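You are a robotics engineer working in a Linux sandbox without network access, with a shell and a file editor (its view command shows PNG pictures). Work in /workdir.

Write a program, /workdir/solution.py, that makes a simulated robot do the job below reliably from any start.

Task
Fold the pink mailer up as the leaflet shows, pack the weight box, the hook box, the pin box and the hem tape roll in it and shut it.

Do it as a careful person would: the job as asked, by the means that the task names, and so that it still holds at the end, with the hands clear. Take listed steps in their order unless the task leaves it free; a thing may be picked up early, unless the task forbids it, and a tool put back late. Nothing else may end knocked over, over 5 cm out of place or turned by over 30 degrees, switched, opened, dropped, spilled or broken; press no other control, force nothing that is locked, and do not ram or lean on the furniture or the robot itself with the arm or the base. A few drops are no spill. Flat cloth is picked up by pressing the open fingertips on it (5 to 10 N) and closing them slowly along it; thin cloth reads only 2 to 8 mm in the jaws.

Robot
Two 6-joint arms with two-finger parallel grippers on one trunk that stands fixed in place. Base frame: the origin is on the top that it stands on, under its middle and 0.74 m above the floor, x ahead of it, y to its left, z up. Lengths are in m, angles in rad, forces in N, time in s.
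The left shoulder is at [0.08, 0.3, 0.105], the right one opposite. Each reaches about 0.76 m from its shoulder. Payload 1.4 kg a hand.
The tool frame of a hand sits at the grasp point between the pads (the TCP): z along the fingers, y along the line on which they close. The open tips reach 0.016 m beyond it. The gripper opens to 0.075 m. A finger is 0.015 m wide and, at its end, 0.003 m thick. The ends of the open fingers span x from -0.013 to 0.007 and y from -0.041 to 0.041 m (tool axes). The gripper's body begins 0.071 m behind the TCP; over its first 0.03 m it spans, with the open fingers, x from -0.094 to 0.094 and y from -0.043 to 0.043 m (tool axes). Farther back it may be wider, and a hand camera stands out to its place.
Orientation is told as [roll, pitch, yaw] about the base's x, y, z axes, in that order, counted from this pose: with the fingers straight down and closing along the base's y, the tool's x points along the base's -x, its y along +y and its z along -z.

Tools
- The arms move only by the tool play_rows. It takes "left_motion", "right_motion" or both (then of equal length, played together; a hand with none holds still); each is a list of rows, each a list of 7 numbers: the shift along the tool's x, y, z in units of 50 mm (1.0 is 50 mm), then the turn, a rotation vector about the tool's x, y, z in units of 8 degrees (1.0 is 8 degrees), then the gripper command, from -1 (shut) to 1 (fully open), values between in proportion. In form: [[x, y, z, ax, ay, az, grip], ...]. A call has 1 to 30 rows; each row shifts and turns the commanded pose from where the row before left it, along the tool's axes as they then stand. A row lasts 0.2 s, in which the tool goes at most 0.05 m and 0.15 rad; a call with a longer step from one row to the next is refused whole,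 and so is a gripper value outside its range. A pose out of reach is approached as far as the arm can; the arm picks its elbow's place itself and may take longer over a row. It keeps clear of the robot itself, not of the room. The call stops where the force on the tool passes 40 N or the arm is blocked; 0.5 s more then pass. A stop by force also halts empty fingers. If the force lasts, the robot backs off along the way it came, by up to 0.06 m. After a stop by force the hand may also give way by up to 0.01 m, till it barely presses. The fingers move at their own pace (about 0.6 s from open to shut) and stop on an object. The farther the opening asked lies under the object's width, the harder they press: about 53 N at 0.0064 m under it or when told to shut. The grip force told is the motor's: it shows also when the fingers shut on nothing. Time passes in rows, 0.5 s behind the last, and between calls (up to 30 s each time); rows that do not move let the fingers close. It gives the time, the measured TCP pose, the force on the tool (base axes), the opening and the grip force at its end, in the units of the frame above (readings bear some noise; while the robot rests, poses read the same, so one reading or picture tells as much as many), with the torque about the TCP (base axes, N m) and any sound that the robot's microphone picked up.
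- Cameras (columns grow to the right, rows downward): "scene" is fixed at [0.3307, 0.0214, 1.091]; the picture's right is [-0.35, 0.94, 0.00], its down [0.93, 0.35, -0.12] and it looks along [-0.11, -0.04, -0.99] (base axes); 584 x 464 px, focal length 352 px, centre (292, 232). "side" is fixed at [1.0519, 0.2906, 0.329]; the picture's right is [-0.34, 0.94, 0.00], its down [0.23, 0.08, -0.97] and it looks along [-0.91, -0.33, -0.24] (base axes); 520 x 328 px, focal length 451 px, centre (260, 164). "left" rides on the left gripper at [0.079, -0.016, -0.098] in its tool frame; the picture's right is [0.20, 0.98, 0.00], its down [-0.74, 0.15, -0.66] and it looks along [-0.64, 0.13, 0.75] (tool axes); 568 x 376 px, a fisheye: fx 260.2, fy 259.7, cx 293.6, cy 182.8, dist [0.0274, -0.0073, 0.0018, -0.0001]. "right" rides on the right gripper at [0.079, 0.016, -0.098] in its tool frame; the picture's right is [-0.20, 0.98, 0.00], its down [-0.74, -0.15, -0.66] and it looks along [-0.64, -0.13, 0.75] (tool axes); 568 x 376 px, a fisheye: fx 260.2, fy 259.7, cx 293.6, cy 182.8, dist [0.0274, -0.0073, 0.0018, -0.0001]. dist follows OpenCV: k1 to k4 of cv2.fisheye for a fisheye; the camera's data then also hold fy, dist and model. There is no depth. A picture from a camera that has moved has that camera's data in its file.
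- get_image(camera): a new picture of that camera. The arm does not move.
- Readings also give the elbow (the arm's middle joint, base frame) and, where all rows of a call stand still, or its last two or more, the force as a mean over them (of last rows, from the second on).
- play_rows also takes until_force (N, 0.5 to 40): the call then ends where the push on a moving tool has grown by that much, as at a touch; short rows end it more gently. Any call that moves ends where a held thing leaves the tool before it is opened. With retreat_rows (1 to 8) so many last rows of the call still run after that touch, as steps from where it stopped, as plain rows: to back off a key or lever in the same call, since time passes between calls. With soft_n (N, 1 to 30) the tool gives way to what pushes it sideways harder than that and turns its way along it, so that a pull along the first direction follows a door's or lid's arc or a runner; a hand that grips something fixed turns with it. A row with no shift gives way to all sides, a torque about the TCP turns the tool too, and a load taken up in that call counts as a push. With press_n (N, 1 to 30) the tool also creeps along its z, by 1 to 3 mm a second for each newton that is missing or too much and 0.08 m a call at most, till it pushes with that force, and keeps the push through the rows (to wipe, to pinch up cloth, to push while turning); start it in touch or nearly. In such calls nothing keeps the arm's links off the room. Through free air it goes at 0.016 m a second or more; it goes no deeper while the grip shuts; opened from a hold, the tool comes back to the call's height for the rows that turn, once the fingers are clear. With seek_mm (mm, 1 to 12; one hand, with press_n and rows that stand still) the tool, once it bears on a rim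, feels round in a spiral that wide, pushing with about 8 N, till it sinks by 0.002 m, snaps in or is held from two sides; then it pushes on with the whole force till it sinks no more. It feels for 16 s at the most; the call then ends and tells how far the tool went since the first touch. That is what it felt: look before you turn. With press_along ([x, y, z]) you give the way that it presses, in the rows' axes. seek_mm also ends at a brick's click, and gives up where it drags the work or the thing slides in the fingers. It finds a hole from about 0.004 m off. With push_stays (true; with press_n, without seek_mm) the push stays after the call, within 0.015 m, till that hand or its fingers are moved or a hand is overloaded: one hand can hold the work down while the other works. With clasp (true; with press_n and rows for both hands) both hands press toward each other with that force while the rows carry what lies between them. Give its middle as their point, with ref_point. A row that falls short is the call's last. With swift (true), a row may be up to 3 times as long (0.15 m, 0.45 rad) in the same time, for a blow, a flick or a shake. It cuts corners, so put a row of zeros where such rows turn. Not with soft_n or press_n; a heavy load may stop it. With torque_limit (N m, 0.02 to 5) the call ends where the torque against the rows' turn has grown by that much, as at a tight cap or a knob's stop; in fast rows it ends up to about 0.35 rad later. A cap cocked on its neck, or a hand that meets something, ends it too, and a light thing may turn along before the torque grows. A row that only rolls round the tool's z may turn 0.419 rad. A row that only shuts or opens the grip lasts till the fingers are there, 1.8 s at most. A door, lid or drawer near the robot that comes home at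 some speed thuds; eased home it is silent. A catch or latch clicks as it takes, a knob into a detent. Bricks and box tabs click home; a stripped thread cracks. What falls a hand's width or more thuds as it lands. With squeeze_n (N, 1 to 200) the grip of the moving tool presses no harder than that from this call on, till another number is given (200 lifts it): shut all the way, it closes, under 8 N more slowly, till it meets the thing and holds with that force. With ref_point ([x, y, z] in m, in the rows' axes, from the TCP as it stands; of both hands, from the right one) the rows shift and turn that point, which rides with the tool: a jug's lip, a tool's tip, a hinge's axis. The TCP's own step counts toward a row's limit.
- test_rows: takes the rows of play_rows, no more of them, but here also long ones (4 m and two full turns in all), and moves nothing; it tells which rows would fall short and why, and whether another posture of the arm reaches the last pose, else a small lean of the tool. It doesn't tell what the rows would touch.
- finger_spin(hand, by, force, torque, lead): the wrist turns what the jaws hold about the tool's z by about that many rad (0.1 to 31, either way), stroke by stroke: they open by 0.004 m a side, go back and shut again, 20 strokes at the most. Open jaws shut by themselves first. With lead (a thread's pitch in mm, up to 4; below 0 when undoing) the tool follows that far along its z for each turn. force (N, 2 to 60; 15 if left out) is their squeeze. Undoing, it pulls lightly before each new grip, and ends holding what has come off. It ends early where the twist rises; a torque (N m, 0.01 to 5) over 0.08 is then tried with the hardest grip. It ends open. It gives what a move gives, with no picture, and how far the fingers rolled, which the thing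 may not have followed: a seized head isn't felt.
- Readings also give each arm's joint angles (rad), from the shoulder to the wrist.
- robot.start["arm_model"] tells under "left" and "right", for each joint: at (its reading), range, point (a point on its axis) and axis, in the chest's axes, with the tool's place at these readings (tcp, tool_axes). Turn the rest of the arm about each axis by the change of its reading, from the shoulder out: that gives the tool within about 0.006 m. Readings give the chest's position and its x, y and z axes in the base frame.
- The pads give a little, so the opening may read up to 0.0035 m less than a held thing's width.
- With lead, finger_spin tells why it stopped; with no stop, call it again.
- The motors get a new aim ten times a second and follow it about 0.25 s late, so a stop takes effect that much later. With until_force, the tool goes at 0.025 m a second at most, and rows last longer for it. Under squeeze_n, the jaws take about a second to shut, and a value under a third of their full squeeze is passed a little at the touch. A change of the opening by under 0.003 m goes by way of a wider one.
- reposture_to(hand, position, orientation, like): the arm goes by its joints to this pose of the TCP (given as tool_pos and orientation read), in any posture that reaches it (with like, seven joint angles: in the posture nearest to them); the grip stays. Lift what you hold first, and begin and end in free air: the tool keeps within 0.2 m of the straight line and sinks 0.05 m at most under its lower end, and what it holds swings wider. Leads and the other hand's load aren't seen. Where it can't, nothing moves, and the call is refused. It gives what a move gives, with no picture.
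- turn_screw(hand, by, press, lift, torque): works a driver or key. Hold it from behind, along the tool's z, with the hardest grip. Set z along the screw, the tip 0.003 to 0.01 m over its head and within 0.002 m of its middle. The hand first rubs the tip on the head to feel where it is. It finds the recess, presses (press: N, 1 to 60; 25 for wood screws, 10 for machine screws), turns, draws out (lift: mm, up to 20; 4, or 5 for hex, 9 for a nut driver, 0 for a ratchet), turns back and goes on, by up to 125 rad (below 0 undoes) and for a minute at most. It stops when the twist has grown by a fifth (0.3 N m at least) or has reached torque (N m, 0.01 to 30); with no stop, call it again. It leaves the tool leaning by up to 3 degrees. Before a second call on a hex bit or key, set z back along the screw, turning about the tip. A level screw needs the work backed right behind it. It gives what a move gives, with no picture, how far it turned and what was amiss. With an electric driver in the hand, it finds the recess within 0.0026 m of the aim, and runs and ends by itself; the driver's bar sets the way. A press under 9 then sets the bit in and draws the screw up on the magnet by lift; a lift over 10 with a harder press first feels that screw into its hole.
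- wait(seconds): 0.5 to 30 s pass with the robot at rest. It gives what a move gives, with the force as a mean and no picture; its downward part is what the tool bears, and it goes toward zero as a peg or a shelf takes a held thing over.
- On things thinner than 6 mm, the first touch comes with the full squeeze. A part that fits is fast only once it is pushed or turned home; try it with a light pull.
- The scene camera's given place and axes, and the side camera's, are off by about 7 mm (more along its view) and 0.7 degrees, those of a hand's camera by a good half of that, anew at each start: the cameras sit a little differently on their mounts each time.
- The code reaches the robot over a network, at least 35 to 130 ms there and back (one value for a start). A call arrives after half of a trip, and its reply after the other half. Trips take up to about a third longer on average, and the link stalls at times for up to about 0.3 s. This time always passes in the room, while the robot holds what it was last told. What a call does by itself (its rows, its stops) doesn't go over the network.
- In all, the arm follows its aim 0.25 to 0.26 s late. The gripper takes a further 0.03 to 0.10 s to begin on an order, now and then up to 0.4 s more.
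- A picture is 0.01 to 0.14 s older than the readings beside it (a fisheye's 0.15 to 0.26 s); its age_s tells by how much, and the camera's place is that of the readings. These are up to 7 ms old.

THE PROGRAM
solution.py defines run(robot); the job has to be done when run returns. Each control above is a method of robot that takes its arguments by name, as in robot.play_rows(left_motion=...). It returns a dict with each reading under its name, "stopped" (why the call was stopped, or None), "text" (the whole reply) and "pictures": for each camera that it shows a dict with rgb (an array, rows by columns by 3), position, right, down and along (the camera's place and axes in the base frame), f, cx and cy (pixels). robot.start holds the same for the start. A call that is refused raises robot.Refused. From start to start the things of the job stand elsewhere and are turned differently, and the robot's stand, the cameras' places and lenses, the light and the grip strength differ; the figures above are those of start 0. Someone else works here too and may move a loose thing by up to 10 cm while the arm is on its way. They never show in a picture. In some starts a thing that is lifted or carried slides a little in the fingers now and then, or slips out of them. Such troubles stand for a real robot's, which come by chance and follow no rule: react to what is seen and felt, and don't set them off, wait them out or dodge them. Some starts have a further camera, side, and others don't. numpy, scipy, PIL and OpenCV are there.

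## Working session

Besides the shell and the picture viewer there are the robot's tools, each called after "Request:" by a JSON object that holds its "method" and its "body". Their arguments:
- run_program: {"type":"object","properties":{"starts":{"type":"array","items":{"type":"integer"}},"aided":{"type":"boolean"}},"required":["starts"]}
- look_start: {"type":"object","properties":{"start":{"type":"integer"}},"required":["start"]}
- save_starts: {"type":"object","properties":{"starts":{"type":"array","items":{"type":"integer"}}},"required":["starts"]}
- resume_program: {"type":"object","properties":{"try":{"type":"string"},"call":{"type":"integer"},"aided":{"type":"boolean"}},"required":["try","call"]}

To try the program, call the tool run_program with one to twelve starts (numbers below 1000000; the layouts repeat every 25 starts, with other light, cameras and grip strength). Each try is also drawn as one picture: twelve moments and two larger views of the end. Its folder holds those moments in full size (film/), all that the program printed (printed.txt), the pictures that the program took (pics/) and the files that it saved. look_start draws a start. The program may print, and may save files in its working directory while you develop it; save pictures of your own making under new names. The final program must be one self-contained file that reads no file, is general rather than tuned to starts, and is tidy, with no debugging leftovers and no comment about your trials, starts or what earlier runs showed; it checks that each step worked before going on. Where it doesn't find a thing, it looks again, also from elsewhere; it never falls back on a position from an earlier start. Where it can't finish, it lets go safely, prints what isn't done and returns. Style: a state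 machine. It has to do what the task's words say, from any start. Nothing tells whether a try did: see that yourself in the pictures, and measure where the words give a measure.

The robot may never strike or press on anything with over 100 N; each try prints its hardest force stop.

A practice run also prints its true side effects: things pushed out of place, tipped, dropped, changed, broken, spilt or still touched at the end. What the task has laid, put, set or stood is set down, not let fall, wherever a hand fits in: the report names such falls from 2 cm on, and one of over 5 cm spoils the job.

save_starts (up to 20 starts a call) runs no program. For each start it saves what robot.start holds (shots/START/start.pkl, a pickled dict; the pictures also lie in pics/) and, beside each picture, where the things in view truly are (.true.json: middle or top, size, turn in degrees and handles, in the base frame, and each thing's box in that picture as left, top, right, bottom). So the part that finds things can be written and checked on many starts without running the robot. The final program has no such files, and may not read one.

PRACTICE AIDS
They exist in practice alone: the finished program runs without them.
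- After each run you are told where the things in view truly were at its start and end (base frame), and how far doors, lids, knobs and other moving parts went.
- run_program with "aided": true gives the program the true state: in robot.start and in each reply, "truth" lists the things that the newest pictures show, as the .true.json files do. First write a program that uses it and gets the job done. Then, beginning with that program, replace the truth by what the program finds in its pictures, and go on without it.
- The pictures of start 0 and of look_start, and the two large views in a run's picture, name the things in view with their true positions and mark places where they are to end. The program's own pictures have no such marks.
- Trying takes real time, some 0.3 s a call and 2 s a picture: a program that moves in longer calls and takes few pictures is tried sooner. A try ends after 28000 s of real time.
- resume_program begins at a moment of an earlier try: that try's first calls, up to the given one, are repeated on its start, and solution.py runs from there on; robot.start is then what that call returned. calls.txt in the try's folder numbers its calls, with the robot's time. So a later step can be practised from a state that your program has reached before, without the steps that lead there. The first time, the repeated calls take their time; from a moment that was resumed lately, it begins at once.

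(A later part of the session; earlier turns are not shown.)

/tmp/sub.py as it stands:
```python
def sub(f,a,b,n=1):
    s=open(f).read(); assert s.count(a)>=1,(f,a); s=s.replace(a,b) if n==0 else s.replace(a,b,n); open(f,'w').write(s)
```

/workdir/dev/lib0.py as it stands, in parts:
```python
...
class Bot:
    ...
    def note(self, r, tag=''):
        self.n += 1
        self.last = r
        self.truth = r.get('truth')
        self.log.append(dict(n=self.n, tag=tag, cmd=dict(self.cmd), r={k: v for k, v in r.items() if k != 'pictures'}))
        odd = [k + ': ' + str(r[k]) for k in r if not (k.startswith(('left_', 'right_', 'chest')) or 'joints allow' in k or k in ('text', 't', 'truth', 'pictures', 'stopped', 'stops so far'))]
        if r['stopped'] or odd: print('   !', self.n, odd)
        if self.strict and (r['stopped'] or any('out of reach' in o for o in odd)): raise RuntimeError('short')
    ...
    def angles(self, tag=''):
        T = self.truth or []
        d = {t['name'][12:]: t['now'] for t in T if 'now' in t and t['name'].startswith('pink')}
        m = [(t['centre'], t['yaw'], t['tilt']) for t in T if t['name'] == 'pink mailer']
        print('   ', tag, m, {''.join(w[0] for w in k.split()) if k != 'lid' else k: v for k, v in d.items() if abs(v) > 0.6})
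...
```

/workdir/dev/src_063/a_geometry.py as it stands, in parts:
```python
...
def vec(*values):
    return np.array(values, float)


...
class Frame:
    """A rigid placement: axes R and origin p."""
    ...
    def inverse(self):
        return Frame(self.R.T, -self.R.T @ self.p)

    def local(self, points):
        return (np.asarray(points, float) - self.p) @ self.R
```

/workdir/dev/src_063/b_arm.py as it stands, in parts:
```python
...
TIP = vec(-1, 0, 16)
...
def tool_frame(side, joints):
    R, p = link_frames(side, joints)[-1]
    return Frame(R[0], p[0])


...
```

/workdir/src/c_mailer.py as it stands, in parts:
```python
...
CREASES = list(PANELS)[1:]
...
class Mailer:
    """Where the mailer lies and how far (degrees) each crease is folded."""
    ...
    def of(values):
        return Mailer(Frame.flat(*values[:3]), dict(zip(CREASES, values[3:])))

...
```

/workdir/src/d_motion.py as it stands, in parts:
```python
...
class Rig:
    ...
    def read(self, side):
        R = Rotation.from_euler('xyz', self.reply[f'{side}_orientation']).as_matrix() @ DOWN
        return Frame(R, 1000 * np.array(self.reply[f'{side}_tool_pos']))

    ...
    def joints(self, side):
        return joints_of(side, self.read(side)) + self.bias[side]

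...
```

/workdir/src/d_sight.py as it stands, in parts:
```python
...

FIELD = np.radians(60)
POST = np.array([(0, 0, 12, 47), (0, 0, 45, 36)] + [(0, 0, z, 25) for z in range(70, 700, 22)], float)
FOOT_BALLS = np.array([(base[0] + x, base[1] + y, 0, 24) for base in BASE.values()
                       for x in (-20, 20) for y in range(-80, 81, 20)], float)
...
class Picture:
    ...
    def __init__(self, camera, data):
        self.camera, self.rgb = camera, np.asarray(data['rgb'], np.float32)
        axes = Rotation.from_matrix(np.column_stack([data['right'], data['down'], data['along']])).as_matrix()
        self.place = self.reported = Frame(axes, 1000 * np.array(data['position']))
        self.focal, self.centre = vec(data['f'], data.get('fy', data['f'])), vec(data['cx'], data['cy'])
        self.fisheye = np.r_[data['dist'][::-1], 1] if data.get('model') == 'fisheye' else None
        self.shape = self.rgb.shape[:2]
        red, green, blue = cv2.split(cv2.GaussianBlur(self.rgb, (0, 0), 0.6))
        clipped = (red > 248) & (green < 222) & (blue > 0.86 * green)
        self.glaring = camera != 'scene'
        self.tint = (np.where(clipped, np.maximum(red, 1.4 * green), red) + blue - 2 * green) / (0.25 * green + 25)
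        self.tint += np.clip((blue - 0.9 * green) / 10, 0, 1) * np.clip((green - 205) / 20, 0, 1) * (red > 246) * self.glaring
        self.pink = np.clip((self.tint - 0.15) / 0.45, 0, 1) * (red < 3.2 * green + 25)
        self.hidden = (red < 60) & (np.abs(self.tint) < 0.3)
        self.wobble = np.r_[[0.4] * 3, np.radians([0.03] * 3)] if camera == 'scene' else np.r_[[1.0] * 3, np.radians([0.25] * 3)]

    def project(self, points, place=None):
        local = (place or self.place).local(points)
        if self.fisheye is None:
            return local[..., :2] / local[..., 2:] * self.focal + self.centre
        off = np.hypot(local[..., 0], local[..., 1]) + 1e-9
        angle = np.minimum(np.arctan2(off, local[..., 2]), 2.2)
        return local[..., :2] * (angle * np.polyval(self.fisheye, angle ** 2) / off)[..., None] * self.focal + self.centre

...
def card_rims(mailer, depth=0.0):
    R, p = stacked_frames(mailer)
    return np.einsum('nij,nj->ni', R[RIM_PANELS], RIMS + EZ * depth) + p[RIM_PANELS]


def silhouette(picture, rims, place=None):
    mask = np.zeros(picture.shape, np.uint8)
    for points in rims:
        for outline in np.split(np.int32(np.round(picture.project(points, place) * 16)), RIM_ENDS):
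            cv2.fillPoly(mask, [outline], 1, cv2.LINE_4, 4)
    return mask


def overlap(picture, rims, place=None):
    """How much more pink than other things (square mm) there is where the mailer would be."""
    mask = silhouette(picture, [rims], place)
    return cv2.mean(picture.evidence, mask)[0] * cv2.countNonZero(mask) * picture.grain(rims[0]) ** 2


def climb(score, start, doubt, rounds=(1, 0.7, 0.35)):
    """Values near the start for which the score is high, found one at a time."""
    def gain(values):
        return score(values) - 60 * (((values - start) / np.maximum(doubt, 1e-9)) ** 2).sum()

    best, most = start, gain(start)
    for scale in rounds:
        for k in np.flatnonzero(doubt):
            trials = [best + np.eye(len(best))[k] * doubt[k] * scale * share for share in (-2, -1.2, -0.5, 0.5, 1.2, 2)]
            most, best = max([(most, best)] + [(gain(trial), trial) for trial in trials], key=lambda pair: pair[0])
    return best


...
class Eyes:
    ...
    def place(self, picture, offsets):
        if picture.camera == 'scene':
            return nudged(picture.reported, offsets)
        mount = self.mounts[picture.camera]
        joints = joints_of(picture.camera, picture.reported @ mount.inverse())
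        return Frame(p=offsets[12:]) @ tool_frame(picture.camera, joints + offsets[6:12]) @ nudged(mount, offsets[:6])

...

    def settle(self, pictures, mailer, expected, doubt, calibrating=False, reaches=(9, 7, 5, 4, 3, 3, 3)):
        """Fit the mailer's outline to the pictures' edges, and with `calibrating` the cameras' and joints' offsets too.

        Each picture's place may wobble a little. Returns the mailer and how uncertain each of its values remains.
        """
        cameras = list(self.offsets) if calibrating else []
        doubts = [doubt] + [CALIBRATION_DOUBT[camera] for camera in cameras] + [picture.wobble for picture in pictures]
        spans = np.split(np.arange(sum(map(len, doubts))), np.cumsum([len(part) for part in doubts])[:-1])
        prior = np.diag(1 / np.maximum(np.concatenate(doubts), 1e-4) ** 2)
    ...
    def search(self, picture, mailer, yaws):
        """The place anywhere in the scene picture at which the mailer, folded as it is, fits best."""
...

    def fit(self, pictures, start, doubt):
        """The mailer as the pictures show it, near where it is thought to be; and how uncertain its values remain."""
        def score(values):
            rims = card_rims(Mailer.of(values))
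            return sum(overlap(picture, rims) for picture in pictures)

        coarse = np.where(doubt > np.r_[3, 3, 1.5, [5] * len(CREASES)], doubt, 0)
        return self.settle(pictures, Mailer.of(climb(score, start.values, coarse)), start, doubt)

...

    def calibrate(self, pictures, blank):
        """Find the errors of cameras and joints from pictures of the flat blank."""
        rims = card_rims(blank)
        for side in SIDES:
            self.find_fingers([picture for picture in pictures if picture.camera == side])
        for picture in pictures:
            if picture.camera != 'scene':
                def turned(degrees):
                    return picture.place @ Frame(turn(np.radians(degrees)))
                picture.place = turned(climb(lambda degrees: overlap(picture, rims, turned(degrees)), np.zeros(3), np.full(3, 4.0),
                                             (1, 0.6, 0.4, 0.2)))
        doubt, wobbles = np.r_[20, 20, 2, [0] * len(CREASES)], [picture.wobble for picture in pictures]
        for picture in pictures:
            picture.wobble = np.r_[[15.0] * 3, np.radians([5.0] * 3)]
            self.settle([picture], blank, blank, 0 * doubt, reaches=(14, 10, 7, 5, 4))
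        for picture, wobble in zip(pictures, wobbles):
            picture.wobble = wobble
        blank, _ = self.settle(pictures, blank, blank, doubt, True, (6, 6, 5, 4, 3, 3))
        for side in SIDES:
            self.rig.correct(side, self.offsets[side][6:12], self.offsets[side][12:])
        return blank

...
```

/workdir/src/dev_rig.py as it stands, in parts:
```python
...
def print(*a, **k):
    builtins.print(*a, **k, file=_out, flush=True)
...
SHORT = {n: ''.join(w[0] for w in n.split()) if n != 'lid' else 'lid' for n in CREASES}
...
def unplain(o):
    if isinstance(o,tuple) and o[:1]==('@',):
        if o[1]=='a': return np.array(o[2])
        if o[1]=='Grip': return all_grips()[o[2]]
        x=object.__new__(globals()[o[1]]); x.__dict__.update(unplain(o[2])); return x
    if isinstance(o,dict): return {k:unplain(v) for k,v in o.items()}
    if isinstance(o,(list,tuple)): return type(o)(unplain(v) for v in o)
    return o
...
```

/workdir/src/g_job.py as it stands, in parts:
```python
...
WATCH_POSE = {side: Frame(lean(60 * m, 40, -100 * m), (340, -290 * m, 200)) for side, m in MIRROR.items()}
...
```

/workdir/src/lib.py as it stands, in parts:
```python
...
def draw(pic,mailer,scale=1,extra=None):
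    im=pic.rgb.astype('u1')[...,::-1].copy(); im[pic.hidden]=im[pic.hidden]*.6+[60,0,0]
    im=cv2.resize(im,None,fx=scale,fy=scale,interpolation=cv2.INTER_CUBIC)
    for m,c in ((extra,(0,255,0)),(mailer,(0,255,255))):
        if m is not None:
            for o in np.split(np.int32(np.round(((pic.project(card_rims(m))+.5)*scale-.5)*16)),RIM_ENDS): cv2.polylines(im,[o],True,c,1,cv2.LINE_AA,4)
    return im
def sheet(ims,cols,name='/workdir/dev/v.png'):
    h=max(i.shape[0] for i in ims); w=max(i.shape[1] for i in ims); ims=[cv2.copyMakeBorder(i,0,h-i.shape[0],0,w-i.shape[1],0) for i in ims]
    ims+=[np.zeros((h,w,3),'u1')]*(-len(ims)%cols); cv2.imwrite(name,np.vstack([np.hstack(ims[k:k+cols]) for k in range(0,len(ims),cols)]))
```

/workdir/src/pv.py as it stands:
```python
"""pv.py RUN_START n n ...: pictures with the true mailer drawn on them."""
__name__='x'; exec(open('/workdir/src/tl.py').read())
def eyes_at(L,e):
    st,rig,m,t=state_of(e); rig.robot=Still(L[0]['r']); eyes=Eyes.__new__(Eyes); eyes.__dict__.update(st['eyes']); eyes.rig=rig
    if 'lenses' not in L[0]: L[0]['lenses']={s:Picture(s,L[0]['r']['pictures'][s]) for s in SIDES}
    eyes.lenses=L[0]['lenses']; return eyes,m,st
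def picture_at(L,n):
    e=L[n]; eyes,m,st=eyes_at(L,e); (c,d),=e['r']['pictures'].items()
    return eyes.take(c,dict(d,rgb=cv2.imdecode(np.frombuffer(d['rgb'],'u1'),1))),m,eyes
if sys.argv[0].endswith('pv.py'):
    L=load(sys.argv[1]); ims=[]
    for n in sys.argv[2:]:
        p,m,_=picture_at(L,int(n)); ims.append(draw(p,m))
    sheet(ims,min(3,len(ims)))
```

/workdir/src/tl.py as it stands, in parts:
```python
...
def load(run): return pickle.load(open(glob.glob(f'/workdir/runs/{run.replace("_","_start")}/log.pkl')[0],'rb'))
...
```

```bash
cd /workdir/src; python3 - <<'EOF'
exec(open('/tmp/sub.py').read())
s=open('d_sight.py').read()
a=s.index("    def fit(self, pictures, start, doubt):"); b=s.index("    def calibrate(self, pictures, blank):")
s=s[:a]+'''    def fit(self, pictures, guesses, doubt):
        """The mailer as the pictures show it, near the best of some guesses; the first guess is the likeliest."""
        def score(values):
            rims = card_rims(Mailer.of(values))
            return sum(overlap(picture, rims) for picture in pictures)

        coarse = np.where(doubt > np.r_[3, 3, 1.5, [5] * len(CREASES)], doubt, 0)
        found = [climb(score, guess.values, coarse) for guess in guesses]
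        best = np.argmax([score(values) - UNLIKELY * bool(rank) for rank, values in enumerate(found)])
        mailer = Mailer.of(found[best])
        rims = card_rims(mailer)
        for picture in pictures:
            if picture.camera != 'scene':
                centre = self.place(picture, self.offsets[picture.camera])
                shift = climb(lambda shift: overlap(picture, rims, Frame(p=shift) @ centre), np.zeros(3), picture.wobble[:3])
                picture.place = Frame(p=shift) @ centre
        return self.settle(pictures, mailer, guesses[best], doubt)[0]

    def track(self, pictures, guesses, doubt):
        """Like `fit`, but the mailer is looked for all over the table if it is not where it should be."""
        scene, mailer = pictures[0], self.fit(pictures, guesses, doubt)
        self.more = round(agreement(scene, mailer), 2)
        if agreement(scene, mailer) < 0.75:
            yaws = guesses[0].frame.yaw + np.arange(-60, 61, 8)
            elsewhere = [self.search(scene, guess, yaws) for guess in guesses]
            other = self.fit(pictures, elsewhere, np.r_[12, 12, 5, np.where(doubt[3:] > 5, 20, doubt[3:])])
            gain = overlap(scene, card_rims(other)) - overlap(scene, card_rims(mailer))
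            return other if gain > UNLIKELY else self.fit(pictures, guesses, doubt)
        return mailer

    def stray(self, picture):
        """How far a fitted picture shows its hand's fingertips to be from where the joints put them."""
        centre = self.place(picture, self.offsets[picture.camera])
        tip = (centre @ self.mounts[picture.camera].inverse())(TIP)
        return picture.place(centre.local(tip)) - tip

'''+s[b:]
open('d_sight.py','w').write(s)
sub('d_sight.py','''def climb(score''','''def agreement(picture, mailer):
    """The share of the mailer's unhidden outline that is filled with pink, from -1 to 1."""
    evidence = picture.evidence[silhouette(picture, [card_rims(mailer)]) > 0]
    return evidence.sum() / (np.abs(evidence).sum() + 1e-9)


def climb(score''')
sub('d_sight.py','''np.r_[[1.0] * 3, np.radians([0.25] * 3)]''','''np.r_[[3.2] * 3, np.radians([0.6] * 3)]''')
sub('d_sight.py','''FIELD = np.radians(60)
''','''FIELD = np.radians(60)
UNLIKELY = 1200.0
''')
sub('d_sight.py','''        doubt, wobbles = np.r_[20, 20, 2, [0] * len(CREASES)], [picture.wobble for picture in pictures]
''','''        doubt = np.r_[20, 20, 2, [0] * len(CREASES)]
        wobbles = [picture.wobble * (1 if picture.camera == 'scene' else 0.35) for picture in pictures]
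''')
EOF
cat > te.py <<'EOF'
"""te.py RUN_START... : replay the looks with the real tracker."""
exec(open('/workdir/src/pv.py').read())
def looks(run):
    L=load(run)
    for k in pickle.load(open(f'/workdir/runs/{run.replace("_","_start")}/looks.pkl','rb')):
        k=unplain(k); got=[picture_at(L,n) for n in range(k['n']-len(k['cameras'])+1,k['n']+1)]
        if not isinstance(k['expected'],list): k['expected']=[k['expected']]
        yield k,[g[0] for g in got],got[-1][2]
if sys.argv[0].endswith('te.py'):
    E=[]; C={}; H=[]; A=[]
    for run in sys.argv[1:]:
        for k,pics,eyes in looks(run):
            t=time.time(); m=eyes.track(pics,k['expected'],k['doubt']); T=k['truth']; d=T.frame.inverse()@m.frame; note=eyes.note; X=k['expected'][0]
            err={n:m.angles[n]-T.angles[n] for n in k['fresh']}; E.append([*d.p[:2],d.yaw,time.time()-t]); A.append(eyes.more); odd=''
            for n,e in err.items(): C.setdefault(SHORT[n],[]).append(e)
            T=Mailer(T.frame,{**X.angles,**{n:T.angles[n] for n in k['fresh']}})
            for p in pics[1:]:
                tip=eyes.rig.foot[p.camera](tool_frame(p.camera,eyes.rig.joints(p.camera))(TIP))-getattr(eyes.rig,'stray',{}).get(p.camera,0); got=m.frame.local(tip+eyes.stray(p)); p.wobble=np.r_[[6.]*3,np.radians([1.5]*3)]
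                if np.linalg.norm(tip-WATCH_POSE[p.camera](TIP))<15: continue
                eyes.settle([p],T,T,np.r_[0,0,0,[0 if n in k['fresh'] else 3 for n in CREASES]],reaches=(14,9,7,5,4,3,3))
                if eyes.note[0][0]>35 and eyes.note[0][1]<1.2:
                    ref=T.frame.local(tip+eyes.stray(p)); H.append([*(got-ref),*(m.frame.local(tip)-ref)])
                    if np.linalg.norm(got-ref)>6: odd+=f' {p.camera} {(got-ref).round()}'
            bad={SHORT[n]:(round(X.angles[n]),round(m.angles[n]),round(T.angles[n])) for n,e in err.items() if abs(e)>12}
            if bad or odd or np.linalg.norm(d.p)>5 or abs(d.yaw)>2: print(run,k['n'],'@%d'%k['number'],d.p[:2].round(),round(d.yaw,1),bad,[n for n,_ in note],A[-1],odd)
    E=np.array(E); print(len(E),'rms',np.sqrt((E**2).mean(0)),'max',np.abs(E).max(0)); print({n:round(float(np.sqrt(np.mean(np.square(e))))) for n,e in C.items()})
    print('tip rms corrected/not',np.sqrt((np.array(H)**2).mean(0)),'agreement',np.percentile(A,(0,5,25,50))*100)
EOF
export OMP_NUM_THREADS=1; (python3 te.py 066_0 066_4 > /tmp/a.txt 2>&1 &  python3 te.py 066_6 066_8 066_11 > /tmp/b.txt 2>&1; wait); cat /tmp/a.txt /tmp/b.txt | cut -c1-200
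```

```text
066_0 152 @4 [ 1. -2.] 0.3 {} [52, 44, 87] 0.97  left [-6. -1.  2.]
066_0 156 @5 [ 1. -1.] 0.2 {} [53, 75, 100] 0.96  left [ 6.  6. -3.]
066_0 227 @7 [-1. -4.] -0.2 {} [32, 22, 52] 0.99  left [ 2.  4. -5.]
066_0 278 @9 [ 5. -1.] -0.5 {} [54, 9, 115] 0.98 
066_4 134 @3 [ 0. -1.] 0.4 {'rfe': (-41, -41, 57)} [69, 45, 58] 0.95 
066_4 152 @5 [-1. -0.] -0.5 {} [68, 71, 69] 0.96  left [ 6.  6. -4.]
066_4 188 @7 [-1. -0.] 0.0 {} [83, 74, 74] 0.96  right [-7. 12. -7.]
066_4 224 @7 [-1. -0.] -0.3 {'liw': (90, 91, 109), 'lwt': (90, 95, 70)} [48, 43, 45] 0.96 
066_4 254 @7 [-30.  16.] -12.3 {'liw': (90, 90, 56), 'low': (90, 63, 49), 'lwt': (90, 90, 55), 'rbe': (85, 85, 103)} [15, 2, 9] 0.85  left [ 32. -34.  -2.] right [29.  4. -4.]
066_4 263 @7 [-1.  0.] 0.4 {'rbe': (103, 101, 82)} [84, 44, 86] 0.97 
74 rms [3.9 2.4 1.5 0.8] max [30.3 16.3 12.3  2.2]
{'bw': 2, 'fw': 2, 'lbe': 1, 'lfe': 2, 'low': 2, 'rbe': 4, 'rfe': 13, 'riw': 2, 'row': 1, 'rwt': 2, 'lwt': 6, 'rlw': 3, 'lid': 3, 'liw': 6, 'llw': 1, 'tf': 2}
tip rms corrected/not [5.4 4.4 1.9 5.7 4.9 2.9] agreement [40.  52.4 91.3 96. ]
066_6 119 @3 [ 1. -2.] -0.6 {'rfe': (80, 80, 96)} [59, 47, 56] 0.98 
066_6 142 @5 [-1. -1.] -0.2 {} [81, 64, 59] 0.97  left [ 4.  8. -2.]
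066_6 172 @7 [-0. -1.] 0.3 {} [81, 79, 64] 0.97  right [-8.  9. -6.]
066_6 210 @7 [-1. -7.] 0.6 {} [48, 28, 36] 0.95 
066_6 225 @8 [ 1. -6.] 1.0 {} [74, 8, 62] 0.97 
066_6 256 @8 [ 0. -7.] 0.6 {'rwt': (90, 96, 70)} [39, 10, 34] 0.98 
066_6 286 @8 [-1. -6.] -0.4 {} [38, 11, 16] 0.96 
066_6 304 @10 [-1. -6.] -0.1 {} [76, 56, 53] 0.97  left [ 1.  4. -4.]
066_6 315 @11 [ 0. -5.] -0.5 {} [97, 66, 66] 0.89 
066_6 330 @11 [ 1. -6.] -0.5 {} [102, 68, 74] 0.89 
066_8 107 @2 [-0. -1.] -0.4 {} [84, 67, 36] 0.95  right [-2. 13. -1.]
066_8 149 @4 [ 1. -2.] -0.9 {'rbe': (80, 97, 83)} [81, 46, 84] 0.97 
066_8 204 @7 [-0. -2.] -0.6 {} [95, 67, 78] 0.96  right [  1.   7. -10.]
066_8 289 @8 [-0. -0.] -0.4 {'riw': (90, 90, 109)} [51, 61, 43] 0.97 
066_8 320 @8 [ 0. -1.] -0.4 {'riw': (90, 90, 109)} [52, 61, 42] 0.97 
066_11 275 @8 [-1.  3.] 0.2 {'rwt': (90, 98, 70)} [33, 67, 46] 0.92 
066_11 305 @8 [1. 2.] -0.2 {'riw': (90, 94, 109), 'rwt': (90, 94, 70)} [54, 66, 38] 0.98 
103 rms [1.4 2.2 0.4 0.5] max [3.7 7.  1.  0.8]
{'bw': 2, 'fw': 3, 'lbe': 2, 'lfe': 3, 'low': 1, 'lwt': 1, 'rbe': 3, 'rfe': 2, 'row': 1, 'rwt': 6, 'lid': 2, 'rlw': 2, 'liw': 1, 'riw': 5, 'llw': 1, 'tf': 1}
tip rms corrected/not [1.9 2.2 1.7 3.1 3.  2.8] agreement [89.  91.  94.5 96. ]
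```

```bash
cd /workdir/src; cat > /tmp/e3.py <<'EOF'
exec(open('/workdir/src/te.py').read())
ims=[]
for run,want in (('066_6',(304,)),('066_0',None)):
    for k,pics,eyes in looks(run):
        if want and k['n'] not in want: continue
        if not want and (agreement(pics[0],k['truth'])>.6 or len(ims)>=6): continue
        m=eyes.track(pics,k['expected'],k['doubt']); p=pics[0]; u,v=p.project(m.frame(vec(0,30,40))).astype(int); print(run,k['n'],eyes.more)
        cut=lambda im:im[max(0,v-60)*4:(v+60)*4,max(0,u-70)*4:(u+70)*4]
        ims+=[cut(draw(p,m,4,k['truth'])),cut(cv2.resize(np.uint8(np.dstack([p.evidence*127+128]*3)),None,fx=4,fy=4,interpolation=0))]
sheet(ims[::2]+ims[1::2],3)
EOF
python3 /tmp/e3.py
```

```text
066_6 304 0.97
066_0 363 0.4
066_0 367 0.41
```

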